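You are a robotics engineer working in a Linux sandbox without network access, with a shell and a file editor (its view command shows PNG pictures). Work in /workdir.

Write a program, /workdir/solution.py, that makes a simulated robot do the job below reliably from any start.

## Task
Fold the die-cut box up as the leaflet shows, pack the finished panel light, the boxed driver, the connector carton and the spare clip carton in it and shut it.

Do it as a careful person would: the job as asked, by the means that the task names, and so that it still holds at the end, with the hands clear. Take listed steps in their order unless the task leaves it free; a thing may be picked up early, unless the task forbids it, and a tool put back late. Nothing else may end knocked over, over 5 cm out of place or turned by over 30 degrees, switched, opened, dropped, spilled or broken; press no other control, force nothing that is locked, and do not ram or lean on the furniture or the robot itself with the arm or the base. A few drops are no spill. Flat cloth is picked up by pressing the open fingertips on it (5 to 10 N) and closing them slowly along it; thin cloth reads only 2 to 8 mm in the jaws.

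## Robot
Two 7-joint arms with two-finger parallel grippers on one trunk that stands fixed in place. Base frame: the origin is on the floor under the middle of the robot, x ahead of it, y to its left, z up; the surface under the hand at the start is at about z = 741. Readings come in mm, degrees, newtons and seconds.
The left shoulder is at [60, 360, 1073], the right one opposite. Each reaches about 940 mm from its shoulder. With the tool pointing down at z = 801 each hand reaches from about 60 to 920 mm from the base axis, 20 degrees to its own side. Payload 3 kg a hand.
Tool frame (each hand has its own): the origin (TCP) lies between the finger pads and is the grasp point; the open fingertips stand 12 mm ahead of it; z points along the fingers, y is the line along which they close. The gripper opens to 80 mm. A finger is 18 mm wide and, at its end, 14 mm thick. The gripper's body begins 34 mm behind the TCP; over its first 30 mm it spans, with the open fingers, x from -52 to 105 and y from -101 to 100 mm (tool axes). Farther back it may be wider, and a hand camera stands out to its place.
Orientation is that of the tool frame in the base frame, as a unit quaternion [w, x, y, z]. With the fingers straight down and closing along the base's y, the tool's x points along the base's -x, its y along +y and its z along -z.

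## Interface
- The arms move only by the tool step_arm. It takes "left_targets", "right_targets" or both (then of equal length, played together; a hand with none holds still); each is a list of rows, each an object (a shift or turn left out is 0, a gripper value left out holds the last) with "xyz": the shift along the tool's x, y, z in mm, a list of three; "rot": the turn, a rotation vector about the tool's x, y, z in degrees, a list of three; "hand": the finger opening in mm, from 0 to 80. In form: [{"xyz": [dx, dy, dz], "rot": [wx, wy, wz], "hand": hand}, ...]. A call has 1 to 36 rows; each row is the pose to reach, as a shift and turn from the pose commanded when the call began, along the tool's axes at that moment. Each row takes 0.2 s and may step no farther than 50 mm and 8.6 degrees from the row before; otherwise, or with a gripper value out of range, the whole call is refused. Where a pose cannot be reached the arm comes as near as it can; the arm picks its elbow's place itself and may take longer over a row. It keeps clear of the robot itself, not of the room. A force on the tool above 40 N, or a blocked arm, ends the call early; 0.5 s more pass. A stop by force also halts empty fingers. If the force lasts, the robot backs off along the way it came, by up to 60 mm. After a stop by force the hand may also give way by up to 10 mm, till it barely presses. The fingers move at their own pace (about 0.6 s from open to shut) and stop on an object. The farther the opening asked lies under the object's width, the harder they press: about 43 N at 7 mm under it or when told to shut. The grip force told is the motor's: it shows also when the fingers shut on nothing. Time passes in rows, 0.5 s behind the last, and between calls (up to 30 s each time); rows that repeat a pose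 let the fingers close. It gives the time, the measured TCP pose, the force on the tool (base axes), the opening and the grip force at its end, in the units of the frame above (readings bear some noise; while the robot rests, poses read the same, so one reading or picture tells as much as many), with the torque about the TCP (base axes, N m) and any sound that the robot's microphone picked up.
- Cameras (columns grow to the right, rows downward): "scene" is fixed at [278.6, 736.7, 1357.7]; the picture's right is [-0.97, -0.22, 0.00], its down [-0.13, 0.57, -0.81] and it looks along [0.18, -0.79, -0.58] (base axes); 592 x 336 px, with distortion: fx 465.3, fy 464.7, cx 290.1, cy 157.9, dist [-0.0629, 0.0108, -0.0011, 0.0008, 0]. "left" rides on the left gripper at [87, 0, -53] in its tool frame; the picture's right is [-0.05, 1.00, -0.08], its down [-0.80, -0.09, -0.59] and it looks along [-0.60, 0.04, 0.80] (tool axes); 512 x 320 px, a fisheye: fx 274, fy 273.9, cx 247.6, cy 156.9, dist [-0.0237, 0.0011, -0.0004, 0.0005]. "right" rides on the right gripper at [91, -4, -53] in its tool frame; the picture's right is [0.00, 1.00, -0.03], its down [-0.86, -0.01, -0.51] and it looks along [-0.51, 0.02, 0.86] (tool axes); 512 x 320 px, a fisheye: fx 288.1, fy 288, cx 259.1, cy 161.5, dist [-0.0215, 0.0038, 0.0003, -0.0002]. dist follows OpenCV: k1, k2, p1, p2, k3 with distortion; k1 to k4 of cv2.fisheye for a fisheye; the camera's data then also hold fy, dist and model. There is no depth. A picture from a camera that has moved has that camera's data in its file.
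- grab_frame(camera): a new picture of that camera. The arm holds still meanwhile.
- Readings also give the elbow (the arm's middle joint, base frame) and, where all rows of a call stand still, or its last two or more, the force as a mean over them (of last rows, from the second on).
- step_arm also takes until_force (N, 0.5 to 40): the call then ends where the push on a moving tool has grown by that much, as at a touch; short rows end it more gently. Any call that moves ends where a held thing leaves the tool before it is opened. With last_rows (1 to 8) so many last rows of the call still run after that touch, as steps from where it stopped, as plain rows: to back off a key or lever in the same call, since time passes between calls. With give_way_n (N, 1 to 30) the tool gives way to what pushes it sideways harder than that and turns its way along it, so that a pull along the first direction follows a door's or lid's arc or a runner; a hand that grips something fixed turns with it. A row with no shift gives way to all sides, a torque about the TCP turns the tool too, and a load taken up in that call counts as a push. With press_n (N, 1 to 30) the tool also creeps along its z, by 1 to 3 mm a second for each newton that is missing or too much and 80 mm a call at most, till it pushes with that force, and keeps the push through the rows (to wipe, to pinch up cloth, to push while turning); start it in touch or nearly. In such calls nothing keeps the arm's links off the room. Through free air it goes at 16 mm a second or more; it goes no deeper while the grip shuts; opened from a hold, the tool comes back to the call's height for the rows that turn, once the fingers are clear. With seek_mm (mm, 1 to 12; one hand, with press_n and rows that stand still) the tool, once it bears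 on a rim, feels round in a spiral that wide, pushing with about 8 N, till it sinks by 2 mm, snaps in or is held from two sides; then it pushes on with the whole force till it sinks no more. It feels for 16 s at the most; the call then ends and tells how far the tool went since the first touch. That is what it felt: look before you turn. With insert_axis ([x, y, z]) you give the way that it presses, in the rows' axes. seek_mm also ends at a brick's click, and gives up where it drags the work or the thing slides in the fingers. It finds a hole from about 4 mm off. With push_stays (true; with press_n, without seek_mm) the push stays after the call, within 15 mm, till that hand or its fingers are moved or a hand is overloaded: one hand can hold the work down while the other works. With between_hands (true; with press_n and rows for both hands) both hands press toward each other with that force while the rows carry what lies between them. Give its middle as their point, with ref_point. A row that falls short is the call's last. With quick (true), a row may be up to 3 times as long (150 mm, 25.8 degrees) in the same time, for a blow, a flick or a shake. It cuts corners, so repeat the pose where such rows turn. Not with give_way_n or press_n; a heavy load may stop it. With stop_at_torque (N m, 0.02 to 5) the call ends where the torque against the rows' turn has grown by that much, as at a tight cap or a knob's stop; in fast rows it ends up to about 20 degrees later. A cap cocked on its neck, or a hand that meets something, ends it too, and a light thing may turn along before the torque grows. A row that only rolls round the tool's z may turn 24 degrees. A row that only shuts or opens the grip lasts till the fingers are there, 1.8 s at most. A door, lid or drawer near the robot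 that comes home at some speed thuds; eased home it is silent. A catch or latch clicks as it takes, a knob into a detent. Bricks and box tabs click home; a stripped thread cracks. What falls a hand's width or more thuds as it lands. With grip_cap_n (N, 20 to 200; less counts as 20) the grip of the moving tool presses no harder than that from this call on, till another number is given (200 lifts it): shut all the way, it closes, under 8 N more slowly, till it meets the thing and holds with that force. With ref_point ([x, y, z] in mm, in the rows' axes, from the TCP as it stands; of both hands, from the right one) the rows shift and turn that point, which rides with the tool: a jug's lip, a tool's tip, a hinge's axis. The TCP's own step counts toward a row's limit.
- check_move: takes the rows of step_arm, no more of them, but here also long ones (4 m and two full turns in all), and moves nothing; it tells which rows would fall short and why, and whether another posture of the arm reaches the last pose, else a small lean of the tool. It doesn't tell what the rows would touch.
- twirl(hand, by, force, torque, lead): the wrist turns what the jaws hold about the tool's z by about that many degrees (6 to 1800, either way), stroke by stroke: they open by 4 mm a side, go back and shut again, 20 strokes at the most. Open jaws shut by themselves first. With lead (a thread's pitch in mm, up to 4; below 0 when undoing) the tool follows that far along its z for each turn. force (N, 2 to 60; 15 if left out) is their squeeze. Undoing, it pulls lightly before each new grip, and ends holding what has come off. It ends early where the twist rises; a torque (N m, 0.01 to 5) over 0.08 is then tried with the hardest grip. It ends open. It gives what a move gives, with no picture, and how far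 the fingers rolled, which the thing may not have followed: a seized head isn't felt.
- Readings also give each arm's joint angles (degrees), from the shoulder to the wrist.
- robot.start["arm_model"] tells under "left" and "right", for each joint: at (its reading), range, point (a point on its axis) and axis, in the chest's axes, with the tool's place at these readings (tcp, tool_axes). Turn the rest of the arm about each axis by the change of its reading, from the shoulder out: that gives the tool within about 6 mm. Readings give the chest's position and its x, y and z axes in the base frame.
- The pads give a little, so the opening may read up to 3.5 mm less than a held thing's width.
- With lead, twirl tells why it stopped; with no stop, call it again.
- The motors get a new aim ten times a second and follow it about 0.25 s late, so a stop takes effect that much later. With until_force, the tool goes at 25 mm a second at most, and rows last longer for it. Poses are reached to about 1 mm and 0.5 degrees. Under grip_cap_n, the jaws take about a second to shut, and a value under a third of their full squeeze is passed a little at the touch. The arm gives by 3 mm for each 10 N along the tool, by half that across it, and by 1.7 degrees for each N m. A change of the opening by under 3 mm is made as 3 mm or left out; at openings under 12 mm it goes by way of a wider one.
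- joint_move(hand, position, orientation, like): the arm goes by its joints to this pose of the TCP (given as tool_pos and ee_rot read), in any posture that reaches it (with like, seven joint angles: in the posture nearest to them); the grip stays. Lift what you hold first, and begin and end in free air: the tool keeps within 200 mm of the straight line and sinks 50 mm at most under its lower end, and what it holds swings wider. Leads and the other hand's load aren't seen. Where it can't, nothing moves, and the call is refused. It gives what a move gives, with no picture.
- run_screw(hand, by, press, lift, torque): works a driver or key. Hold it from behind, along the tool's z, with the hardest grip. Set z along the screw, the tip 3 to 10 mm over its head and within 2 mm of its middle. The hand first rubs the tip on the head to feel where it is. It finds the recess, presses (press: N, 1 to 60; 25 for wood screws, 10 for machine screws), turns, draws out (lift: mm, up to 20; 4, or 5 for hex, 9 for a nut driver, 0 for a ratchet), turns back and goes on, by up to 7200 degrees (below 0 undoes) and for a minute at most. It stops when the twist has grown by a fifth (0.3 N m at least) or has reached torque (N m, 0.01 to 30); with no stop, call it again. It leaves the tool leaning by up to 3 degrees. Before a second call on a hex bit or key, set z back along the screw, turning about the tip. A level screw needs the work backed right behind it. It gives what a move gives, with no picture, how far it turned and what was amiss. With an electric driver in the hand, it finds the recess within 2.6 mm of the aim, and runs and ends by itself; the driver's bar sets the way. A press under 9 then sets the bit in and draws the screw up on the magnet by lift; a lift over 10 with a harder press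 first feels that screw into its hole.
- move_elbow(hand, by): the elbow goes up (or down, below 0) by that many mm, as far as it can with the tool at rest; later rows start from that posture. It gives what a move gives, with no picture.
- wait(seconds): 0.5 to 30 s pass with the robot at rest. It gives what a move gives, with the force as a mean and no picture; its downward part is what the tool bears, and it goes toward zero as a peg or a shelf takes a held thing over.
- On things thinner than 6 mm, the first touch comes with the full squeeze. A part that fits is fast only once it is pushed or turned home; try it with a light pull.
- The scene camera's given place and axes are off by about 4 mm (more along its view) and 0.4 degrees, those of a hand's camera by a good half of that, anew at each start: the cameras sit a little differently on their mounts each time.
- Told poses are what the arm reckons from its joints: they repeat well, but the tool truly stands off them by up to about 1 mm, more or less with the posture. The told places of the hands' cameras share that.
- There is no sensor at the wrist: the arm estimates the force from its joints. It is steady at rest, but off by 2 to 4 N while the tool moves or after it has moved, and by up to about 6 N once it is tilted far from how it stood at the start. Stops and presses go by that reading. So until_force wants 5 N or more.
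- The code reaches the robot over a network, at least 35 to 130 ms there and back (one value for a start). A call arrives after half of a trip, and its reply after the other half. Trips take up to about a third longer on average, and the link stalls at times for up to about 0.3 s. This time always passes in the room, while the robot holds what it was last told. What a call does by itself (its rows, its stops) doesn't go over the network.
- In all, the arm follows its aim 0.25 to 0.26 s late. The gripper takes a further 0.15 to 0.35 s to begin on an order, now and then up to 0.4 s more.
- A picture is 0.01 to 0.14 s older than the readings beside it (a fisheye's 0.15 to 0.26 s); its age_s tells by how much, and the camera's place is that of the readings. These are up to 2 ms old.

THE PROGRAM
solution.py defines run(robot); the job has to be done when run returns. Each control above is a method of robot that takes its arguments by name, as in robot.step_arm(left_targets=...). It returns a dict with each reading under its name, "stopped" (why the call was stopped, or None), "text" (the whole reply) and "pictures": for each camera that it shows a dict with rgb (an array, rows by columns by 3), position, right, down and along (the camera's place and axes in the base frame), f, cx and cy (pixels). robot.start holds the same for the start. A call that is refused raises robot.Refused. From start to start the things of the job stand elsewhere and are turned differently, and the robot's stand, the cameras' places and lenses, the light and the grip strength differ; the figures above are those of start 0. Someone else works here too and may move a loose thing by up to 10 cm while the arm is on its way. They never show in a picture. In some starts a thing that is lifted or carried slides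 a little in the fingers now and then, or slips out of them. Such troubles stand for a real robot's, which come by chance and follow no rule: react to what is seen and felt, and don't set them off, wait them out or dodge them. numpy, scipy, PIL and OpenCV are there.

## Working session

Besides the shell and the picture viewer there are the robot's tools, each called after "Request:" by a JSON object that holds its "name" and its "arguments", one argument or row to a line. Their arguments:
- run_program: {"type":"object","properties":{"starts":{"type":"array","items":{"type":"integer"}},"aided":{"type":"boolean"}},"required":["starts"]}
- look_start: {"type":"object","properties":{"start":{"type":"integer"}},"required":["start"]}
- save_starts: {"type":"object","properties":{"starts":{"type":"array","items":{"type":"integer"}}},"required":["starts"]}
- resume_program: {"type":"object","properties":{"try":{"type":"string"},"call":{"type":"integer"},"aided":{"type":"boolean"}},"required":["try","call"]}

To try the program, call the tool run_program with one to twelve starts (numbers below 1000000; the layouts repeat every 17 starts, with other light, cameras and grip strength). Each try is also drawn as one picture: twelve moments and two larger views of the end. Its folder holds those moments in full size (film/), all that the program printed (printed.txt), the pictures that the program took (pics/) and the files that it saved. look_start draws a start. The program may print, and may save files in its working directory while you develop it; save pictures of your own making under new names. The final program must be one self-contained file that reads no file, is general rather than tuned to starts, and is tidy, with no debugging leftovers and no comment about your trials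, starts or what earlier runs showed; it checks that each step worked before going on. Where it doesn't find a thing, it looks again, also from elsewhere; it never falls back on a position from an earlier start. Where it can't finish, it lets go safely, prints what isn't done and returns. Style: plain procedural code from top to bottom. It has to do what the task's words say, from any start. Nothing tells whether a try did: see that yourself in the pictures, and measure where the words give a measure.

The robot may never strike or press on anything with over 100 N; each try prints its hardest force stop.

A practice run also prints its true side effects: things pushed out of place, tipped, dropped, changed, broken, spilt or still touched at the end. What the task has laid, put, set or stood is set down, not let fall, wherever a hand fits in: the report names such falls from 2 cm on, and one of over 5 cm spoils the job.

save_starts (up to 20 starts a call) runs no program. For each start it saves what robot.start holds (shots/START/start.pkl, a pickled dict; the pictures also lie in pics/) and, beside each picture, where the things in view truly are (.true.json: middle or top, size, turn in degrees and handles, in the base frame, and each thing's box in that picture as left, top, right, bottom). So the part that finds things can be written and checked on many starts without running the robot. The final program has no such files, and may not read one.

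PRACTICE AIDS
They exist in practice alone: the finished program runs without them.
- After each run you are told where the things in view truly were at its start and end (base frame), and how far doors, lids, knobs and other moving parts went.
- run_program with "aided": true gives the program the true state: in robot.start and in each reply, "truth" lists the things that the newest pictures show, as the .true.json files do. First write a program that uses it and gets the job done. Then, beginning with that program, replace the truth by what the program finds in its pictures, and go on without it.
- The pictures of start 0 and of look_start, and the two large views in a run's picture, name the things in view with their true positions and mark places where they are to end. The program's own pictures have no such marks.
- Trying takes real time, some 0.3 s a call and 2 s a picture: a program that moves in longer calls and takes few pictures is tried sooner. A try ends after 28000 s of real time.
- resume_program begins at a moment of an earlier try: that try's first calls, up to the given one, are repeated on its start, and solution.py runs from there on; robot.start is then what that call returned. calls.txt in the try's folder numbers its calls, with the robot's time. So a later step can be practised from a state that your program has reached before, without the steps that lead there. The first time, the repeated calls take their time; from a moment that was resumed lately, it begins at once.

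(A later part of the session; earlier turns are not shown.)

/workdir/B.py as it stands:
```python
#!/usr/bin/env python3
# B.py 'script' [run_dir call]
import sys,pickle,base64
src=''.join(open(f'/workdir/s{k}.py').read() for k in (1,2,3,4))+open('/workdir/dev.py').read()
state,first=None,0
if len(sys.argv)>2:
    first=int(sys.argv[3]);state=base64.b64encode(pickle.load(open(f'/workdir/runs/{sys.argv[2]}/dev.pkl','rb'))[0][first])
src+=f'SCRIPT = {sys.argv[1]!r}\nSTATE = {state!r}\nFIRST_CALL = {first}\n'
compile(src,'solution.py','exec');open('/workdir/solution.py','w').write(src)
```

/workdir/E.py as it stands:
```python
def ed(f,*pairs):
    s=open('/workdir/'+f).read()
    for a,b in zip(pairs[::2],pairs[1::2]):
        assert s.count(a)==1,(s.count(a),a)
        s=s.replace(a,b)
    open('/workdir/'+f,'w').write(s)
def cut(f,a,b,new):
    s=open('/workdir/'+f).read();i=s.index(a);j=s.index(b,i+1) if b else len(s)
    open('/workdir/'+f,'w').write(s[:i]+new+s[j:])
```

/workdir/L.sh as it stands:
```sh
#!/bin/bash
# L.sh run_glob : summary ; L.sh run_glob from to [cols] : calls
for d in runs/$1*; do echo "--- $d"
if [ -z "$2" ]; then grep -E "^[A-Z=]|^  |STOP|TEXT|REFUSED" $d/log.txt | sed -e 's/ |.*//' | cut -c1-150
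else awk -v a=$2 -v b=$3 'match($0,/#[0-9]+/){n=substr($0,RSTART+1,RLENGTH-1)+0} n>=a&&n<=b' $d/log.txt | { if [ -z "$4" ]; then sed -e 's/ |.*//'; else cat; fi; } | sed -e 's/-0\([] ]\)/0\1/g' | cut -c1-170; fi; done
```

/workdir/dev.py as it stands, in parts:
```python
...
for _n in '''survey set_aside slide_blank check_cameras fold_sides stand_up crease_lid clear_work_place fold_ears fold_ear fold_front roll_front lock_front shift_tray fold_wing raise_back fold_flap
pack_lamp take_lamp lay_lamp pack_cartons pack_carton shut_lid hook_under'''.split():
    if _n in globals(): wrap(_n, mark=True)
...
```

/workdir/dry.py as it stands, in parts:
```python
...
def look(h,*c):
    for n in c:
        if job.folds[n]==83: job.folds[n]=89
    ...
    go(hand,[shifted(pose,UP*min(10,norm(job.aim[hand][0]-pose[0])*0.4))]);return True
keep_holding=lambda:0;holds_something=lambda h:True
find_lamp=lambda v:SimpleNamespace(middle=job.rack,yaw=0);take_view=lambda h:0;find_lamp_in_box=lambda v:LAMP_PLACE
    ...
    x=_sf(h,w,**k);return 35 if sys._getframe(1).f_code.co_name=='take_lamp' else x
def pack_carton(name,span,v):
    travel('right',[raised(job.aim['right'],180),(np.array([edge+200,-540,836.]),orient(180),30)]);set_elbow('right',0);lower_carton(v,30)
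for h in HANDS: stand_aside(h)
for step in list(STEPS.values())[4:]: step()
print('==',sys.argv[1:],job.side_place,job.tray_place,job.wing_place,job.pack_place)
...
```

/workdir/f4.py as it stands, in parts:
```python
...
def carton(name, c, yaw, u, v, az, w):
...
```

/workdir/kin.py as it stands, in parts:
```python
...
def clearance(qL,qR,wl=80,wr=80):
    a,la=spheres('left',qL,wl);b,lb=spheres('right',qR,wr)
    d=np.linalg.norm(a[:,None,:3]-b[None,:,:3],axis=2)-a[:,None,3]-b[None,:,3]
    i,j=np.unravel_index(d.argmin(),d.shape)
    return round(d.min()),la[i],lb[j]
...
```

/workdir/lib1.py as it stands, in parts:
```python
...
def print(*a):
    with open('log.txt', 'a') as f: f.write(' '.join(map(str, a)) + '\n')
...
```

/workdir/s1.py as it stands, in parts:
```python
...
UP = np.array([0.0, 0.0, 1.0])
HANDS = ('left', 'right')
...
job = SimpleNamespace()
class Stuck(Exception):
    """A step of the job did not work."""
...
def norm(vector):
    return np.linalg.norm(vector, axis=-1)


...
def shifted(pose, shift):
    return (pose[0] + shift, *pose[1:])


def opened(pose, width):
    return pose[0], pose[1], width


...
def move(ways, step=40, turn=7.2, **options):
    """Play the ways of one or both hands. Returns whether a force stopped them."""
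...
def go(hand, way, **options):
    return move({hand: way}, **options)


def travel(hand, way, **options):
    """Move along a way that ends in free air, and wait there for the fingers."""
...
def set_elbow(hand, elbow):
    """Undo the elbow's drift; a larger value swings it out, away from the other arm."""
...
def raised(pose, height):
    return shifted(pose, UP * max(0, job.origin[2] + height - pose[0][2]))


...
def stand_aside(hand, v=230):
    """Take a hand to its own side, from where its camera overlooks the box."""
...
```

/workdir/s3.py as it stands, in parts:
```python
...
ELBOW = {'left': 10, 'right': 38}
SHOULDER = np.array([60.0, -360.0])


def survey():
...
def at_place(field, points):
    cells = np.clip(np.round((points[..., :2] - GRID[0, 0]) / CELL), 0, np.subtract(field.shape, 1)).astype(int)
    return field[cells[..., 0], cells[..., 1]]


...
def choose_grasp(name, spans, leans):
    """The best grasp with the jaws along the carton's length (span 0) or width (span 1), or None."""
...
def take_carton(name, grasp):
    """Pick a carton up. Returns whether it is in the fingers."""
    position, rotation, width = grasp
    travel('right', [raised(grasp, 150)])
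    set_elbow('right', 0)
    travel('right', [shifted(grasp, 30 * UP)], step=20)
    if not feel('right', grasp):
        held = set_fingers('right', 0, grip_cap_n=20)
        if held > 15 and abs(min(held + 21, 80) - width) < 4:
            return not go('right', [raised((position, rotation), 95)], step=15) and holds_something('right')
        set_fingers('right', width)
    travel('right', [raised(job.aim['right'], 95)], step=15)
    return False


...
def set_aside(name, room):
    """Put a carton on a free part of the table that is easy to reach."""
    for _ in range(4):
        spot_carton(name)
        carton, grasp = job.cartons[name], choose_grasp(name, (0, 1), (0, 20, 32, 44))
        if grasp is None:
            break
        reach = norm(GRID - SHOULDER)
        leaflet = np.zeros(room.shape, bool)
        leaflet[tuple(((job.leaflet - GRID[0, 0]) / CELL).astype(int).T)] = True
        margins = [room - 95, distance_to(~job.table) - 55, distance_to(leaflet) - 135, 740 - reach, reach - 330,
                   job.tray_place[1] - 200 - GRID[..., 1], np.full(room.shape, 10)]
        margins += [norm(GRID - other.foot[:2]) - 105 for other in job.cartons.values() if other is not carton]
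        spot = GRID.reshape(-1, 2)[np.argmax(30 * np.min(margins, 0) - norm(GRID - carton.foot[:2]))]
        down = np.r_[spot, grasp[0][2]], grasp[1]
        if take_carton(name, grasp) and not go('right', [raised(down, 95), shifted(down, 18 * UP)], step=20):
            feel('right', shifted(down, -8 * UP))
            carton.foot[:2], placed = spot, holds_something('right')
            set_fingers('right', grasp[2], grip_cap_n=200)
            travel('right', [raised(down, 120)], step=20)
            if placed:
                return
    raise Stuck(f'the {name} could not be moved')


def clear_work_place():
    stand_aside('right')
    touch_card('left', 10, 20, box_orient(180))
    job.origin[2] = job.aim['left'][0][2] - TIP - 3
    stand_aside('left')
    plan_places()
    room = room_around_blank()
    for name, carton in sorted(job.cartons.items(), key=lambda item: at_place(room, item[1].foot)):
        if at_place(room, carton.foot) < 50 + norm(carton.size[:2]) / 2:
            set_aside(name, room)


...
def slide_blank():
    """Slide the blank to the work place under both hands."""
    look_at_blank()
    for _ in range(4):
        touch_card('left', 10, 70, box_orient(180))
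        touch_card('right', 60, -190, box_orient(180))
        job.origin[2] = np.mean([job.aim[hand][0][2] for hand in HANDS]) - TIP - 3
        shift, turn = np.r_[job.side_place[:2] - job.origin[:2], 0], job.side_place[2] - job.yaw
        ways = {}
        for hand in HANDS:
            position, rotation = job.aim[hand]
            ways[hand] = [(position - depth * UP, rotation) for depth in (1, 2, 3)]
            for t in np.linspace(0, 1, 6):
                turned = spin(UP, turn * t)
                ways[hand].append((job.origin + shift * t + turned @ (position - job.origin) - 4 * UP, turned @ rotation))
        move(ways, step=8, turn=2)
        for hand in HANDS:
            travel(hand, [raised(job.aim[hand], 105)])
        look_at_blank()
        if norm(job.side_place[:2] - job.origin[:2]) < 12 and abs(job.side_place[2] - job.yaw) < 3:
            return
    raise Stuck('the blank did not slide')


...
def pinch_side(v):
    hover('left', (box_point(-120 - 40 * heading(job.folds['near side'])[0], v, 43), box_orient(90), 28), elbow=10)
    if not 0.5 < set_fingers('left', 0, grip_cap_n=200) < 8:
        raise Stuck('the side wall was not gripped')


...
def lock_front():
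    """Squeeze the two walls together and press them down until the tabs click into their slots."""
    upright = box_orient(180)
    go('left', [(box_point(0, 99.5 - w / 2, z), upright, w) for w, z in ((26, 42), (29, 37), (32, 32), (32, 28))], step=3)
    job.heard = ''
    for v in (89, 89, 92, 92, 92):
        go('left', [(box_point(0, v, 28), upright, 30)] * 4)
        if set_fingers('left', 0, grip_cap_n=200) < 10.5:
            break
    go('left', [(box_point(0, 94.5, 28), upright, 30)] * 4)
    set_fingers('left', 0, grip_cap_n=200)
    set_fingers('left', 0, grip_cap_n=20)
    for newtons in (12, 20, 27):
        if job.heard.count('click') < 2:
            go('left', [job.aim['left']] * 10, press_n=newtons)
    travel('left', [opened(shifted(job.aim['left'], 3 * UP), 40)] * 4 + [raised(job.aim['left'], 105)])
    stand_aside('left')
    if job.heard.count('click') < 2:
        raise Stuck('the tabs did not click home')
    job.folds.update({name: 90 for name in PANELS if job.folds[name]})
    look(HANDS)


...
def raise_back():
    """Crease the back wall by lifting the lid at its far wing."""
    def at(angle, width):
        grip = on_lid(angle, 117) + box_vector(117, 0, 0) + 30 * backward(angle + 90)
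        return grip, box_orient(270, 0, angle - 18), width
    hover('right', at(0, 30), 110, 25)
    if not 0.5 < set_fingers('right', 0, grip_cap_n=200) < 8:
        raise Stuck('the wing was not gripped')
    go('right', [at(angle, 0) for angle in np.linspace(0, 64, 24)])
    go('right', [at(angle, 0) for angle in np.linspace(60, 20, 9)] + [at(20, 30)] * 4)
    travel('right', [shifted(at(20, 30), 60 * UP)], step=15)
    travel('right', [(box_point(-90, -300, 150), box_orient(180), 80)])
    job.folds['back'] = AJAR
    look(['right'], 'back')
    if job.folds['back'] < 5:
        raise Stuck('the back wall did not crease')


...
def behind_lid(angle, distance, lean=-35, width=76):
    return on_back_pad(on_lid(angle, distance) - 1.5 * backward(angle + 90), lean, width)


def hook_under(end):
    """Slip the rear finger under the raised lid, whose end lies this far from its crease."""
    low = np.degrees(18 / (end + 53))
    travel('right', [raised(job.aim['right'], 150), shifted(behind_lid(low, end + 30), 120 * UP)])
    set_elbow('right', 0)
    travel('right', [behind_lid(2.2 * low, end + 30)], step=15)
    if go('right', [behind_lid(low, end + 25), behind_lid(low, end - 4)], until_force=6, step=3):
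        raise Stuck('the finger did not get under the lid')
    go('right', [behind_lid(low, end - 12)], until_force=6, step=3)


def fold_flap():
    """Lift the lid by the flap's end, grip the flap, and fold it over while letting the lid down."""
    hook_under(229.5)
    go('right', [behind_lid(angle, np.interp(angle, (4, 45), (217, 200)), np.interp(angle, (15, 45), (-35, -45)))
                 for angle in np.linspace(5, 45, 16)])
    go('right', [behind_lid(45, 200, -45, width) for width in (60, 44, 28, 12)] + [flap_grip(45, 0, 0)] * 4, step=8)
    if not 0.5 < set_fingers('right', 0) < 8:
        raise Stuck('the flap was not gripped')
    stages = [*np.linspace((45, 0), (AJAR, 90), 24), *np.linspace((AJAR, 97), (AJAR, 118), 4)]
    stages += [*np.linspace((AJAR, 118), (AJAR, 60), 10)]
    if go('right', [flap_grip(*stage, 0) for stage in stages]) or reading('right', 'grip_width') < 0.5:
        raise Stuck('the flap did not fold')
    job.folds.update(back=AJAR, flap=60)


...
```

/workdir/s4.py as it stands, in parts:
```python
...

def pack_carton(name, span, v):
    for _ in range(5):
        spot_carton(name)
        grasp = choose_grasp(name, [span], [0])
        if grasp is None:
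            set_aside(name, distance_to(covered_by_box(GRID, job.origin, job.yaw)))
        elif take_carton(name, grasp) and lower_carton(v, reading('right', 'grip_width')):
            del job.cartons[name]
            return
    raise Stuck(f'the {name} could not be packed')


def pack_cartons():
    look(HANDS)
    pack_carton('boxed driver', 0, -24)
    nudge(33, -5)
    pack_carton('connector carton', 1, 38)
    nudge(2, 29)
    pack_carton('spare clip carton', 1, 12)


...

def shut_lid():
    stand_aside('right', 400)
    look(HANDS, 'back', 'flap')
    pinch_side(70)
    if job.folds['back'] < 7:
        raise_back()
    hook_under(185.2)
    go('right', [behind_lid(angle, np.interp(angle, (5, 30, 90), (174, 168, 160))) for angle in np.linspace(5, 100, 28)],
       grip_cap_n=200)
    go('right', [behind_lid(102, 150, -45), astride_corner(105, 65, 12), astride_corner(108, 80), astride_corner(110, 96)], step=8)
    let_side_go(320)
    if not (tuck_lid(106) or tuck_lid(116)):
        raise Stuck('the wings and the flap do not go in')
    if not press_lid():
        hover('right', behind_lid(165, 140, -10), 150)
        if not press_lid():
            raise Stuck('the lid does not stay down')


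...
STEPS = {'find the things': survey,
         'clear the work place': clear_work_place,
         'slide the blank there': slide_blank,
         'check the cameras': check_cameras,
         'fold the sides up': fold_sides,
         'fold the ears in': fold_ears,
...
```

```bash
cd /workdir && ls -d runs/076*; sed -e 's/ |.*//' runs/076*/log.txt | tail -42 | cut -c1-150; python3 -c "
import kin,numpy as np
print(kin.clearance(np.array([-32,22,69,121,-24,54,-129.]),np.array([18,1,15,131,0,48,-60.]),80,80))"; cat kin.py
```

```text
runs/076_start5
 #705 hover l [-119.6 69.6 99.2] e[0 -0 -1] F[0 2 2] w28.2/0.0 o[-1 1 1] 
 #706 hover l [-119.4 70.1 42.6] e[1 0 -0] F[0 1 2] w28.2/0.1 o[-1 1 -1] 
 #707 pinch_sid l [-119.6 70.0 42.6] e[-0 -0 0] F[-1 1 1] w2.7/27.2 o[-1 2 -1] 
 #708 hover r [-0.7 -334.7 129.9] e[-1 -0 -0] F[-0 2 0] w40.2/0.0 o[-1 1 3] 
 #709 set_elbow r [-0.8 -334.7 129.8] e[-0 -0 -0] F[-1 1 2] w40.2/0.1 o[1 2 0] 
 #710 hover r [-0.4 -334.0 33.4] e[-0 1 -0] F[-1 0 1] w40.2/0.1 o[1 0 1] 
 #711 pinch_fla r [-0.4 -333.8 33.4] e[-0 0 0] F[-1 1 2] w3.0/26.9 o[1 1 1] 
 #712 <module> r [-1.1 -219.6 240.1] e[-1 -0 0] F[-2 1 -1] w2.7/26.8 o[1 1 2] 
PEEK top t=1379 front=89.6 ledge=80.1 inner=99.0 back=51.3 lid=8.9 flap=23.3 fw=89.2 ns=89.9 nw=87.8 nbe=87.9
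 #715 <module> r [-0.0 -351.8 153.6] e[-0 -0 -0] F[-1 3 1] w39.9/0.0 o[1 0 0] 
PEEK rest t=1383 front=89.6 ledge=80.1 inner=99.0 back=12.7 lid=-1.2 flap=57.4 fw=89.2 ns=89.8 nw=87.8 nbe=87.9
== #717 hook_under 185.2 t=1383 real=74
 #718 hook_unde r [-0.5 -340.5 172.4] e[-1 1 0] F[-2 -1 1] w75.9/0.2 o[-0 1 -0] 
 #719 set_elbow r [-0.8 -340.0 172.5] e[-0 1 0] F[-2 0 1] w75.9/0.0 o[-0 1 -0] 
 #720 hook_unde r [0.2 -337.8 76.1] e[0 0 -0] F[-1 0 2] w75.9/0.1 o[-1 1 -0] 
 #721 hook_unde r [0.5 -307.8 50.1] e[0 -1 0] F[-2 -0 2] w75.9/0.0 o[0 1 -0] 
 #722 hook_unde r [0.2 -303.4 49.6] e[0 -4 1] F[-2 -4 1] w75.9/0.5 o[-1 1 -0] touch
 #723 <module> r [-0.3 -47.7 245.1] e[-0 -0 1] F[-0 -1 2] w75.9/0.1 o[-0 0 0] 
PEEK 100 t=1399 front=89.6 ledge=80.1 inner=99.0 back=88.6 lid=10.6 flap=73.9 fw=89.2 ns=89.8 nw=87.8 nbe=89.5
 #726 <module> r [-0.5 -39.0 213.1] e[-1 -1 1] F[0 1 2] w51.6/0.3 o[-1 1 0] 
 #727 let_side_ l [-119.7 71.2 42.8] e[-0 1 0] F[0 0 0] w27.9/0.1 o[1 1 2] 
 #728 let_side_ l [-119.6 71.6 104.8] e[-0 1 -0] F[0 1 -1] w27.9/0.1 o[-0 1 2] 
 #729 stand_asi l [-119.4 134.7 125.6] e[0 -0 1] F[-0 -1 -1] w27.9/0.2 o[-1 -0 3] 
 #730 stand_asi l [-120.0 154.8 205.0] e[-0 -0 -0] F[1 -1 0] w27.9/0.0 o[-1 -1 1] 
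 #731 stand_asi l [30.7 320.1 235.2] e[1 0 0] F[-0 -0 0] w80.1/0.0 o[-2 -3 3] 
PEEK 110 t=1408 ledge=80.1 back=90.5 lid=17.8 flap=97.8 fs=88.7 fw=89.2 fbe=90.0 ns=89.9 nw=87.8 nbe=90.0
 #734 tuck_lid r [-1.0 5.9 186.2] e[-1 -1 1] F[-0 2 2] w48.9/0.6 o[-1 -1 0] 
 #735 tuck_lid r [-1.7 47.5 138.6] e[-2 -0 2] F[0 1 4] w49.2/0.9 o[0 -1 1] 
 #736 tuck_lid r [-1.5 62.6 103.0] e[-2 0 1] F[1 -0 1] w49.2/1.2 o[0 -0 0] 
 #737 tuck_lid r [-1.9 66.5 85.6] e[-2 0 1] F[-1 1 3] w49.2/1.7 o[0 -1 1] 
PEEK 169 t=1419 front=89.5 ledge=80.1 inner=99.0 back=88.0 lid=80.8 flap=102.3 fs=88.7 fw=89.1 ns=89.8 nw=88.0 nfe=89.6
 #740 <module> r [-1.9 77.7 74.1] e[-2 -0 2] F[-1 0 3] w76.2/0.1 o[0 -0 1] 
 #741 <module> r [-1.8 78.8 71.6] e[-2 1 -1] F[-3 -1 12] w76.2/0.1 o[0 -0 1] 
PEEK press t=1426 front=89.6 ledge=80.1 inner=99.0 back=90.5 lid=91.6 flap=88.8 fs=89.5 ns=89.8 nw=88.1 nfe=89.6
 #744 <module> r [-2.2 78.5 124.6] e[-0 -0 -5] F[-0 2 2] w76.2/0.1 o[1 0 1] 
PEEK off t=1428 front=89.6 ledge=80.1 inner=99.0 back=87.5 lid=91.3 flap=88.3 fs=89.5 ns=89.8 nw=88.1 nfe=89.6
PEEK +20 t=1449 front=89.6 ledge=80.1 inner=99.0 back=87.5 lid=91.3 flap=88.3 fs=89.5 ns=89.8 nw=88.1 nfe=89.6 nbe=89.5
 #750 stand_asi r [-2.0 -135.2 145.9] e[0 -0 1] F[1 1 2] w76.2/0.1 o[1 0 -0] 
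 #751 stand_asi r [-2.3 -154.4 204.5] e[-0 1 -1] F[-1 -0 1] w76.2/0.0 o[1 0 -1] 
 #752 stand_asi r [30.2 -230.1 235.6] e[0 -0 1] F[-1 1 -1] w80.1/0.0 o[0 0 -0] 
DONE
LOOK #755 end [535 -16 743 -8.4]  fro=90 led=80 inn=99 bac=88 lid=91 fla=88 fs=90 ns=90 nw=88 
(-13, 8, 8)
import numpy as np
from scipy.spatial.transform import Rotation as Rot
A=[0,0,0,82.5,-82.5,0,88];Dd=[333,0,316,0,384,0,0];AL=np.radians([0,-90,90,90,-90,90,90])
LO=np.array([-164,-99,-164,6,-164,-33,-209.]);HI=np.array([164,99,164,174,164,179,119.])
def std(h,r):
    s=-1 if h=='left' else 1
    return np.radians([s*r[0],r[1],s*r[2],-r[3],s*r[4],180-r[5],s*(r[6]+45)])
def frames(h,r):
    q=std(h,r);T=np.eye(4);T[:3,3]=[60,360 if h=='left' else -360,740];F=[]
    for a,d,al,t in zip(A,Dd,AL,q):
        c,s,ca,sa=np.cos(t),np.sin(t),np.cos(al),np.sin(al)
        T=T@np.array([[c,-s,0,a],[s*ca,c*ca,-sa,-d*sa],[s*sa,c*sa,ca,d*ca],[0,0,0,1]]);F.append(T)
    t=np.radians(180+(45 if h=='left' else -45));c,s=np.cos(t),np.sin(t)
    F.append(T@np.array([[c,-s,0,0],[s,c,0,0],[0,0,1,207],[0,0,0,1]]))
    return F
SG={'left':np.array([-1,1,-1,-1,-1,-1,-1]),'right':np.array([1,1,1,-1,1,-1,1])}
def ik(h,p,R,q0=None,q3=0,it=60):
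    if q0 is None:
        az=np.degrees(np.arctan2(p[1]-(360 if h=='left' else -360),p[0]-60));s=SG[h][0]
        yaw=np.degrees(np.arctan2(-R[0,1],R[1,1])) if abs(R[2,1])<abs(R[2,0]) else np.degrees(np.arctan2(-R[1,0],-R[0,0]))
        q0=np.array([s*az,30,0,110,0,40,(s*(az-yaw)+225)%360-225.])
    q=np.array(q0,float)
    if q3 is not None:q[2]=q3
    for i in range(it):
        F=frames(h,q);T=F[-1]
        e=np.r_[p-T[:3,3],300*Rot.from_matrix(R@T[:3,:3].T).as_rotvec()]
        if np.linalg.norm(e)<0.2:break
        J=np.array([np.r_[np.cross(f[:3,2],T[:3,3]-f[:3,3]),300*f[:3,2]] for f in F[:7]]).T*SG[h]
        if q3 is not None:J[:,2]=0
        dq=np.degrees(J.T@np.linalg.solve(J@J.T+200*np.eye(6),e))
        at=((q<=LO+.01)&(dq<0))|((q>=HI-.01)&(dq>0))
        if at.any():
            J[:,at]=0;dq=np.degrees(J.T@np.linalg.solve(J@J.T+200*np.eye(6),e))
        q=np.clip(q+dq*min(1,15/np.abs(dq).max()),LO,HI);q[3]=max(q[3],28)
    return q,np.linalg.norm(e)
def seg(a,b,r,n=5): return [np.r_[np.array(a)+(np.array(b)-np.array(a))*t,r] for t in np.linspace(0,1,n)]
SPH={2:seg([0,0,-220],[0,0,-70],62),3:seg([0,0,-60],[0,0,60],62),4:seg([0,0,-310],[0,0,-210],60)+seg([0,80,-200],[0,80,-60],32,6)+seg([0,60,0],[0,85,0],48,2)+seg([0,25,-180],[0,55,-130],42,2),
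 5:seg([0,0,-70],[0,0,10],50)+seg([40,0,0],[88,0,0],48,2),6:seg([0,0,-45],[0,0,80],46,6),
 7:seg([0,-75,-80],[0,75,-80],32,8)+seg([0,-82,-54],[0,82,-54],22,10)+seg([30,0,-120],[60,0,-120],32,2)+seg([87,0,-53],[87,0,-53],21,1)+seg([35,0,-85],[75,0,-60],8,4)}
SPH[7]=[s for s in SPH[7] if s[2]!=-120]
SPH[7]+=seg([-36,0,-75],[-36,0,-75],20,1)
def spheres(h,q,w=80):
    F=frames(h,q);o=[];L=[]
    for k,s in SPH.items():
        s=np.array(s+([x for g in (-1,1) for x in seg([0,g*(w/2+14),-28],[0,g*(w/2+7),3],11,3)]+seg([0,35*SG[h][0]*-1,-125],[0,60*SG[h][0]*-1,-125],32,2) if k==7 else []))
        if h=='left' and k==4:s[:,1]*=-1
        if h=='left' and k==5:s[:,2]*=-1
        o.append(np.c_[s[:,:3]@F[k][:3,:3].T+F[k][:3,3],s[:,3]]);L+=[k+1]*len(s)
    return np.vstack(o),L
def clearance(qL,qR,wl=80,wr=80):
    a,la=spheres('left',qL,wl);b,lb=spheres('right',qR,wr)
    d=np.linalg.norm(a[:,None,:3]-b[None,:,:3],axis=2)-a[:,None,3]-b[None,:,3]
    i,j=np.unravel_index(d.argmin(),d.shape)
    return round(d.min()),la[i],lb[j]
Z=np.array([0,0,1.])
def unit(v):
    v=np.asarray(v,float);return v/np.linalg.norm(v)
def rot(axis,deg): return Rot.from_rotvec(unit(axis)*np.radians(deg)).as_matrix()
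def tool(cam,lean=(0,0)):
    """cam: azimuth of tool x (deg); lean: degrees that the wrist leans toward +u,+v"""
    R=rot(Z,cam)@np.diag([1.,-1,-1]);a=np.hypot(*lean)
    return rot([-lean[1],lean[0],0],a)@R if a else R
def pair(c,L,R):
    c=np.array([c[0],c[1],741.])
    qL,eL=ik('left',c+L[0],tool(*L[1:]));qR,eR=ik('right',c+R[0],tool(*R[1:]))
    return clearance(qL,qR),round(eL),round(eR),qL.round().astype(int).tolist(),qR.round().astype(int).tolist()
def show(name,L,R,cs=((500,50),(500,-140),(590,50),(590,-140))):
    o=[pair(c,L,R) for c in cs]
    print(name.ljust(14),' | '.join(f"{x[0][0]:4d}({x[0][1]}{x[0][2]}) e{x[1]},{x[2]} q4 {x[3][3]},{x[4][3]}" for x in o),'q7',o[0][3][6],o[0][4][6])
def pair2(c,L,R,q3=(0,0)):
    Q=rot(Z,c[2]);o=np.array([c[0],c[1],741.])
    qL,eL=ik('left',o+Q@np.array(L[0],float),Q@tool(*L[1:3]),q3=q3[0]);qR,eR=ik('right',o+Q@np.array(R[0],float),Q@tool(*R[1:3]),q3=q3[1])
    return clearance(qL,qR,L[3] if len(L)>3 else 0,R[3] if len(R)>3 else 0),round(eL),round(eR),qL.round().astype(int).tolist(),qR.round().astype(int).tolist()
CS=[(470,30),(490,-100),(580,30),(570,-110)]
def show2(name,L,R,yaw=10,q3=(0,0),cs=CS):
    o=[pair2((*c,yaw),L,R,q3) for c in cs]
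    print(name.ljust(14),' | '.join(f"{x[0][0]:4d}({x[0][1]}{x[0][2]}) e{x[1]},{x[2]} q4 {x[3][3]},{x[4][3]}" for x in o),'q7',o[0][3][6],o[0][4][6])
```

```bash
cd /workdir && cat > /tmp/e1.py <<'EOF'
import sys; sys.path.insert(0,'/workdir')
from E import *
ed('s3.py',
"""    travel('left', [opened(shifted(job.aim['left'], 3 * UP), 40)] * 4 + [raised(job.aim['left'], 105)])
""",
"""    eased = shifted(job.aim['left'], 12 * UP)
    travel('left', [eased] + [opened(eased, 40)] * 4 + [raised(eased, 115)], step=12)
""",
"""        move(ways, step=8, turn=2)
        for hand in HANDS:
""",
"""        if not move(ways, step=8, turn=2):
            job.origin, job.yaw = job.origin + shift, job.yaw + turn
        for hand in HANDS:
""",
"""        if at_place(room, carton.foot) < 50 + norm(carton.size[:2]) / 2:
""",
"""        if at_place(room, carton.foot) < 90 or not choose_grasp(name, [SPANS[name]], [0]):
""",
"""SHOULDER = np.array([60.0, -360.0])
""",
"""SHOULDER = np.array([60.0, -360.0])
SPANS = {'boxed driver': 0, 'connector carton': 1, 'spare clip carton': 1}   # how each is held for packing
""",
"margins = [room - 95,", "margins = [room - 100,",
"not go('right', [raised(down, 95), shifted(down, 18 * UP)], step=20)", "not go('right', [raised(down, 135), shifted(down, 18 * UP)], step=20)",
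"return not go('right', [raised((position, rotation), 95)], step=15)", "return not go('right', [raised((position, rotation), 135)], step=15)",
"""    travel('right', [raised(job.aim['right'], 95)], step=15)
    return False""","""    travel('right', [raised(job.aim['right'], 135)], step=15)
    return False""",
"    hook_under(229.5)\n","    if not hook_under(3.7, 217.5, -35):\n        raise Stuck('the finger did not get under the flap')\n",
)
cut('s3.py','def hook_under','def fold_flap','''def hook_under(angle, distance, lean):
    """Slip the rear finger's tip under the raised lid, up to this place. Returns whether it got there."""
    outside, under = behind_lid(angle, distance + 40, lean), behind_lid(angle, distance, lean)
    travel('right', [raised(job.aim['right'], 150), shifted(outside, 120 * UP)])
    set_elbow('right', 0)
    travel('right', [shifted(outside, 22 * UP)], step=15)
    if go('right', [outside, under], until_force=6, step=3) and norm(job.aim['right'][0] - under[0]) > 4:
        travel('right', [shifted(outside, 22 * UP), shifted(outside, 120 * UP)], step=15)
        return False
    return True


''')
ed('s4.py',
"def pack_carton(name, span, v):","def pack_carton(name, v):",
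"choose_grasp(name, [span], [0])","choose_grasp(name, [SPANS[name]], [0])",
"'boxed driver', 0, -24","'boxed driver', -24","'connector carton', 1, 38","'connector carton', 38","'spare clip carton', 1, 12","'spare clip carton', 12")
cut('s4.py','def shut_lid','    go(\'right\', [behind_lid(102','''def lift_lid():
    """Hook the lid at its end, leaning far enough for the palm to clear the flap, and swing it past upright."""
    if job.folds['back'] < 10 or not hook_under(9, 177.5, -58):
        raise_back()
        if not hook_under(9, 177.5, -58):
            raise Stuck('the finger did not get under the lid')
    go('right', [behind_lid(angle, np.interp(angle, (12, 35, 90), (177, 172, 160)), np.interp(angle, (45, 90), (-58, -35)))
                 for angle in np.linspace(10, 100, 28)], grip_cap_n=200)


def shut_lid():
    stand_aside('right', 400)
    look(HANDS, 'back', 'flap')
    pinch_side(70)
    lift_lid()
''')
ed('dry.py',"def pack_carton(name,span,v):","def pack_carton(name,v):","list(STEPS.values())[4:]","list(STEPS.values())[3:]",
"keep_holding=lambda:0;","fit_outline=lambda v,m,g,*a:g;keep_holding=lambda:0;")
ed('dev.py',"shut_lid hook_under'''","shut_lid lift_lid'''")
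EOF
python3 /tmp/e1.py && for a in "290 491" "485 352 -0.1" "440 195" "330 247 0.1"; do python3 dry.py $a & done | cut -c1-200; wait
```

```text
== ['485', '352', '-0.1'] [614. -40.  -9.] [610.   0.  -6.] [648.  90.  -9.] [620.   0.   0.]
meet 28 lift_edge<stand_up[-1]<fold_sides l [-120 10 56] q[ 27 30 11 125 -33 19 -32]
meet 32 overlook<stand_up[-1]<fold_sides l [-125 23 165] q[ 7 16 30 129 9 30 20]
meet 32 stand_aside<stand_up[-1]<fold_sides l [-125 23 165] q[ 7 16 30 129 9 30 20]
meet 27 crease_front<raise_front<fold_front l [ 0 97 92] q[ 11 32 14 113 -2 34 18]
meet 28 roll_front<fold_front r [ 0 -48 38] q[ 2 42 26 114 -8 19 -56]
meet 21 hover<lift_edge<stand_up[-1]<crease_lid l [-136 -262 90] q[ 38 36 13 108 -27 32 -27]
meet 21 lift_edge<stand_up[-1]<crease_lid l [-110 -262 48] q[ 38 43 12 102 -29 31 -28]
meet 34 raise_back<crease_lid r [ 117 -145 167] q[ 31 56 -4 60 -36 89 -54]
== ['330', '247', '0.1'] [463.7 -63.   -9. ] [490.2 -98.   -6. ] [463.2  82.   -9. ] [500. -53.   0.]
meet 24 lift_edge<stand_up[-1]<fold_sides l [-120 10 56] q[ 43 22 7 140 -41 14 -10]
meet 33 overlook<stand_up[-1]<fold_sides l [-125 23 165] q[-14 4 66 148 18 22 27]
meet 33 stand_aside<stand_up[-1]<fold_sides l [-125 23 165] q[-22 6 74 148 14 21 30]
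meet 34 let_side_go<shift_tray<fold_ears l [-120 -40 105] q[ 58 24 -0 122 0 34 -38]
meet 34 stand_aside<let_side_go<shift_tray<fold_ears l [-120 -40 105] q[ 58 24 -0 122 0 34 -38]
near 171 hover<fold_ear[-1, -1]<fold_ears r [-128 -132 95] q[ 12 -4 15 171 -3 11 -54]
jump 30 hover<fold_ear[-1, -1]<fold_ears r [-115 -146 60] q[-14 7 30 167 -25 8 -43]
meet 32 overlook<raise_front<fold_front l [-40 150 165] q[ 32 8 5 136 -1 36 32]
meet 32 hover<crease_front<raise_front<fold_front l [-40 150 165] q[ 32 8 5 136 -1 36 32]
meet 27 crease_front<raise_front<fold_front l [-0 97 92] q[ 30 25 8 125 4 27 28]
meet 32 hover<roll_front<fold_front l [-40 150 165] q[ 31 8 5 136 -1 36 32]
meet 23 roll_front<fold_front l [ 0 86 59] q[ 17 32 23 126 37 15 -6]
meet 27 hover<lift_edge<stand_up[-1]<crease_lid l [-136 -262 90] q[ 44 26 22 126 -38 29 -2]
meet 24 lift_edge<stand_up[-1]<crease_lid l [-110 -262 48] q[ 45 33 18 121 -43 27 -1]
meet 34 overfold<stand_up[-1]<crease_lid l [ -97 -249 26] q[ 40 36 19 127 -9 9 54]
jump 37 lay_lamp<pack_lamp l [ 24 103 168] q[ -37 31 66 134 54 20 -209]
== ['440', '195'] [ 565. -115.   -9.] [ 565. -150.   -6.] [586.  30.  -9.] [ 575. -105.    0.]
meet 24 lift_edge<stand_up[-1]<fold_sides l [-120 10 56] q[ 34 33 14 121 -35 23 -22]
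meet 33 overlook<stand_up[-1]<fold_sides l [-125 23 165] q[ 20 18 27 127 7 29 30]
meet 33 stand_aside<stand_up[-1]<fold_sides l [-125 23 165] q[ 19 18 28 127 6 29 31]
meet 31 let_side_go<shift_tray<fold_ears l [-120 -40 105] q[ 45 36 10 102 -9 43 -36]
meet 31 stand_aside<let_side_go<shift_tray<fold_ears l [-120 -40 105] q[ 45 36 10 102 -9 43 -36]
meet 27 crease_front<raise_front<fold_front l [ 0 97 92] q[ 26 37 12 104 -4 36 33]
meet 28 roll_front<fold_front r [ 0 -48 38] q[-11 31 26 134 10 13 -83]
meet 23 hover<lift_edge<stand_up[-1]<crease_lid l [-136 -262 90] q[ 52 37 7 105 -22 34 -24]
meet 22 lift_edge<stand_up[-1]<crease_lid l [-110 -262 48] q[ 51 44 6 99 -22 32 -25]
== ['290', '491'] [430. -40.  -9.] [460.   0.  -6.] [450  90  -9] [470.   0.   0.]
meet 24 lift_edge<stand_up[-1]<fold_sides l [-120 10 56] q[ 45 18 6 146 -47 12 -3]
meet 33 overlook<stand_up[-1]<fold_sides l [-125 23 165] q[-55 14 104 156 -7 19 46]
meet 33 stand_aside<stand_up[-1]<fold_sides l [-125 23 165] q[-59 11 110 156 1 19 40]
meet 27 crease_front<raise_front<fold_front l [-0 97 92] q[ 24 15 8 141 9 21 17]
meet 28 roll_front<fold_front r [ -0 -48 38] q[ 10 29 25 141 12 3 -64]
meet 27 hover<lift_edge<stand_up[-1]<crease_lid l [-136 -262 90] q[ 44 25 23 128 -39 28 -1]
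meet 25 lift_edge<stand_up[-1]<crease_lid l [-110 -262 48] q[ 56 30 7 125 -33 22 -6]
meet 34 overfold<stand_up[-1]<crease_lid l [ -97 -249 26] q[ 46 34 15 129 5 7 44]
near 169 raise_back<crease_lid r [ -90 -300 150] q[ 17 -17 -8 169 -5 28 14]
near 169 hook_under<fold_flap<crease_lid r [ -90 -300 150] q[ 17 -17 -8 169 -5 28 14]
jump 68 lay_lamp<pack_lamp l [ 24 106 177] q[ -47 15 71 142 58 28 -209]
```

```bash
cd /workdir && cat > /tmp/e2.py <<'EOF'
import sys; sys.path.insert(0,'/workdir')
from E import *
cut('s3.py','def hook_under','def fold_flap','''def hook_under(angle, distance, lean):
    """Slip the rear finger's tip under the lid, up to this place. A lid that lies too low is raised first."""
    for attempt in range(3):
        if attempt or job.folds['back'] < angle + 1:
            raise_back()
        outside, under = behind_lid(angle, distance + 40, lean), behind_lid(angle, distance, lean)
        travel('right', [raised(job.aim['right'], 150), shifted(outside, 120 * UP)])
        set_elbow('right', 0)
        travel('right', [shifted(outside, 22 * UP)], step=15)
        if not go('right', [outside, under], until_force=6, step=3) or norm(job.aim['right'][0] - under[0]) < 5:
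            return
        travel('right', [shifted(outside, 22 * UP), shifted(outside, 120 * UP)], step=15)
    raise Stuck('the finger did not get under the lid')


''')
ed('s3.py',"    if not hook_under(3.7, 217.5, -35):\n        raise Stuck('the finger did not get under the flap')\n","    hook_under(3.7, 217.5, -35)\n",
"""    if job.folds['back'] < 5:
        raise Stuck('the back wall did not crease')
""","")
ed('s4.py',"""    if job.folds['back'] < 10 or not hook_under(9, 177.5, -58):
        raise_back()
        if not hook_under(9, 177.5, -58):
            raise Stuck('the finger did not get under the lid')
""","    hook_under(9, 177.5, -58)\n")
EOF
python3 /tmp/e2.py && ./B.py "
_h=hook_under
def hook_under(*a):
    _h(*a); peek('hooked')
_l=lift_lid
def lift_lid():
    _l(); peek('100')
_t=tuck_lid
def tuck_lid(f):
    peek('110'); r=_t(f); peek('169'); return r
shut_lid()" 077_start8 628
```

```text
(no output)
```

Request:
{"name": "resume_program", "arguments": {
  "try": "077_start8",
  "call": 628,
  "aided": true
}}

```text
start 8: the program ran to its end; ended at 1329 s after 57 calls; force stops 0; side effects: pz box flap is still touched; picture: runs/078_start8/film.png
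truly, at the start (base frame, mm): die-cut box middle [607.0, 23.0, 746.0], turned 169.0 degrees; finished panel light middle [624.0, 336.0, 833.0], turned 0.0 degrees; die-cut box inside top [606.0, 21.0, 747.0], turned 169.0 degrees; boxed driver middle [572.0, -496.0, 755.0], turned -91.0 degrees; connector carton middle [840.0, -404.0, 754.0], turned 8.0 degrees; spare clip carton middle [561.0, -387.0, 754.0], turned 99.0 degrees; die-cut box right front ear middle [486.0, 171.0, 746.0], turned to 0.0 degrees (shut 90.0, open 0.0); spring clip middle [551.0, 330.0, 833.0], turned to -0.0 degrees (shut 0.0, open 140.0); die-cut box right side middle [463.0, 50.0, 746.0], turned to 0.0 degrees (shut 90.0, open 0.0); die-cut box front wall middle [630.0, 145.0, 746.0], turned to -0.0 degrees (shut 90.0, open 0.0); die-cut box wall top middle [635.0, 175.0, 746.0], turned to -0.0 degrees (shut 90.0, open 0.0); die-cut box inner wall middle [641.0, 203.0, 746.0], turned to -0.0 degrees (shut 90.0, open 0.0); spring clip middle [696.0, 330.0, 833.0], turned to -0.0 degrees (shut 0.0, open 140.0); die-cut box right back ear middle [440.0, -71.0, 746.0], turned to 0.0 degrees (shut 90.0, open 0.0); die-cut box back wall middle [584.0, -99.0, 746.0], turned to -0.0 degrees (shut 90.0, open 0.0); die-cut box lid flap middle [540.0, -329.0, 746.0], turned to 0.0 degrees (shut 90.0, open 0.0)
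truly, at the end (base frame, mm): die-cut box middle [513.0, -162.0, 746.0], turned -150.0 degrees; finished panel light middle [541.0, -146.0, 765.0], turned -154.0 degrees; boxed driver middle [459.0, -245.0, 758.0], turned -63.0 degrees; connector carton middle [407.0, -139.0, 757.0], turned 30.0 degrees; spare clip carton middle [423.0, -179.0, 757.0], turned 27.0 degrees; die-cut box lid flap middle [564.0, -249.0, 972.0], turned to 41.3 degrees (shut 90.0, open 0.0); die-cut box lid middle [579.0, -274.0, 866.0], turned to 65.9 degrees (shut 90.0, open 0.0); die-cut box left lid wing middle [668.0, -198.0, 866.0], turned to 88.0 degrees (shut 90.0, open 0.0); die-cut box right lid wing middle [468.0, -315.0, 866.0], turned to 87.8 degrees (shut 90.0, open 0.0); die-cut box left back ear middle [639.0, -199.0, 773.0], turned to 88.1 degrees (shut 90.0, open 0.0); die-cut box back wall middle [574.0, -266.0, 760.0], turned to 31.8 degrees (shut 90.0, open 0.0); die-cut box right back ear middle [483.0, -289.0, 773.0], turned to 89.2 degrees (shut 90.0, open 0.0); die-cut box left side middle [617.0, -102.0, 773.0], turned to 89.1 degrees (shut 90.0, open 0.0); spring clip middle [476.0, -178.0, 759.0], turned to -0.0 degrees (shut 0.0, open 140.0); die-cut box wall top middle [465.0, -81.0, 799.0], turned to 83.6 degrees (shut 90.0, open 0.0); die-cut box right side middle [410.0, -223.0, 773.0], turned to 90.0 degrees (shut 90.0, open 0.0)
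truly, parts that move: die-cut box right front ear turns from 90 (shut) to 0 (open) degrees: 0 at the start, -21.9 to 167.2 on the way, 89.6 at the end; spring clip turns from 0 (shut) to 140 (open) degrees: -0 at the start, -0 to -0 on the way, -0 at the end; die-cut box right side turns from 90 (shut) to 0 (open) degrees: 0 at the start, -0.1 to 144.8 on the way, 90 at the end; die-cut box front wall turns from 90 (shut) to 0 (open) degrees: -0 at the start, -0 to 90.7 on the way, 89.5 at the end; die-cut box wall top turns from 90 (shut) to 0 (open) degrees: -0 at the start, -0 to 97.6 on the way, 83.6 at the end; die-cut box inner wall turns from 90 (shut) to 0 (open) degrees: -0 at the start, -8.7 to 109.7 on the way, 95.6 at the end; spring clip turns from 0 (shut) to 140 (open) degrees: -0 at the start, -0 to -0 on the way, -0 at the end; die-cut box right back ear turns from 90 (shut) to 0 (open) degrees: 0 at the start, -21.8 to 168.6 on the way, 89.2 at the end
```

```bash
cd /workdir && ./L.sh 078 628 675 | cut -c1-140
```

```text
--- runs/078_start8
== #628 shut_lid t=1231 real=1529
 #629 stand_asi r [-85.9 -135.0 125.8] e[1 0 1] F[2 1 0] w37.8/0.1 o[0 0 -1] 
 #630 stand_asi r [-87.0 -154.9 205.0] e[-1 0 0] F[3 0 0] w37.8/0.0 o[1 1 0] 
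 #631 stand_asi r [30.7 -399.9 234.4] e[1 0 -1] F[1 1 1] w80.0/0.1 o[1 2 0] 
LOOK #635 lr 0.78 [558 1 744 0.6] err[1.8 -0.6 0.5 0.0] fro=90 led=84 inn=96 bac=14(13) lid=-2 fla=57(56) fw=88 ffe=90 nw=88 nfe=90 
 #636 hover l [-119.6 69.6 99.1] e[0 0 -1] F[0 1 0] w28.1/0.1 o[1 2 -1] 
 #637 hover l [-120.1 70.1 43.4] e[0 0 0] F[1 2 -1] w28.1/0.1 o[1 1 0] 
 #638 pinch_sid l [-120.2 70.1 43.3] e[0 0 0] F[0 2 0] w2.7/30.7 o[1 1 0] 
== #638 lift_lid t=1246 real=1545
 #639 hook_unde r [-0.2 -354.6 201.3] e[0 1 0] F[2 0 4] w76.0/0.1 o[1 1 0] 
 #640 hook_unde r [0.3 -356.1 102.9] e[0 -1 0] F[2 0 2] w76.0/0.1 o[1 1 -1] 
 #641 hook_unde r [-0.3 -315.8 75.3] e[0 0 0] F[1 -1 2] w76.0/0.0 o[1 2 -1] 
PEEK hooked t=1257 front=89.5 ledge=83.6 inner=95.6 back=13.2 lid=-1.6 flap=60.7 fw=88.2 fbe=89.2 ns=90.0 nw=87.8 nbe=91.5
 #643 lift_lid r [-0.5 -47.7 244.7] e[0 -1 0] F[2 1 2] w76.0/0.0 o[1 1 -1] 
PEEK 100 t=1263 front=89.5 ledge=83.6 inner=95.6 back=89.1 lid=10.3 flap=57.1 fw=88.2 fbe=89.5 ns=90.0 nw=87.8 nbe=91.5
 #645 shut_lid r [-0.3 -37.8 213.9] e[0 0 2] F[2 2 7] w52.6/1.8 o[1 1 -1] 
 #646 let_side_ l [-120.2 70.2 43.3] e[0 0 0] F[1 1 -1] w27.7/0.0 o[2 2 6] 
 #647 let_side_ l [-120.0 70.5 104.7] e[0 0 0] F[1 1 -1] w27.7/0.0 o[2 2 5] 
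 #648 stand_asi l [-120.5 134.9 125.1] e[0 0 0] F[0 1 0] w27.7/0.1 o[2 2 5] 
 #649 stand_asi l [-120.7 154.8 205.2] e[-1 0 0] F[0 1 -2] w27.7/0.1 o[2 1 5] 
 #650 stand_asi l [31.5 318.6 234.3] e[1 -1 -1] F[2 1 -1] w80.0/0.2 o[2 2 6] 
PEEK 110 t=1273 ledge=83.6 inner=95.6 back=90.3 lid=19.7 flap=92.9 fs=88.9 fw=88.2 fbe=90.0 ns=90.0 nw=87.8 nbe=91.5
 #652 tuck_lid r [-0.3 7.7 187.3] e[0 1 2] F[3 3 4] w47.6/2.0 o[1 1 -1] 
 #653 tuck_lid r [-0.0 48.2 138.6] e[0 0 2] F[3 2 4] w47.6/1.2 o[1 1 -1] 
 #654 tuck_lid r [-0.2 62.6 102.8] e[0 0 1] F[1 0 2] w47.2/0.3 o[1 1 0] 
 #655 tuck_lid r [-0.2 66.6 86.7] e[0 0 2] F[1 2 1] w47.2/0.7 o[1 1 0] 
PEEK 169 t=1284 front=89.5 ledge=83.6 inner=95.6 back=86.8 lid=82.9 flap=69.4 fs=88.9 fw=88.2 fbe=89.4 ns=90.0 nw=88.1
 #657 press_lid r [-0.0 77.0 88.7] e[0 0 2] F[3 0 4] w76.0/0.1 o[1 1 0] 
 #658 press_lid r [0.2 77.5 82.4] e[0 0 10] F[0 1 6] w76.0/0.2 o[1 1 -1] touch
 #659 press_lid r [0.4 78.0 80.0] e[0 0 -2] F[-1 -3 11] w76.4/0.3 o[1 1 -1] 
 #660 press_lid r [0.3 78.0 125.4] e[0 0 -5] F[2 0 1] w76.0/0.0 o[1 1 -1] 
 #661 stand_asi r [0.6 -135.0 144.0] e[0 0 -1] F[2 2 0] w76.4/0.5 o[1 1 -1] 
 #662 stand_asi r [0.5 -155.1 205.5] e[0 0 0] F[3 0 0] w76.0/0.0 o[1 1 -1] 
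 #663 stand_asi r [29.3 -229.9 234.7] e[-1 0 0] F[2 0 1] w80.0/0.1 o[1 2 -1] 
 #664 stand_asi l [30.4 231.4 234.9] e[0 1 0] F[1 1 0] w80.0/0.0 o[3 1 1] 
 #669 look l [-15.0 246.3 249.2] e[0 0 -1] F[1 1 0] w80.0/0.1 o[4 0 1] 
 #670 look r [-15.0 -244.9 249.2] e[1 0 0] F[1 0 0] w80.0/0.0 o[1 1 0] 
 #675 look l [75.0 260.9 264.3] e[0 0 0] F[1 1 0] w80.0/0.1 o[2 0 0] 
```

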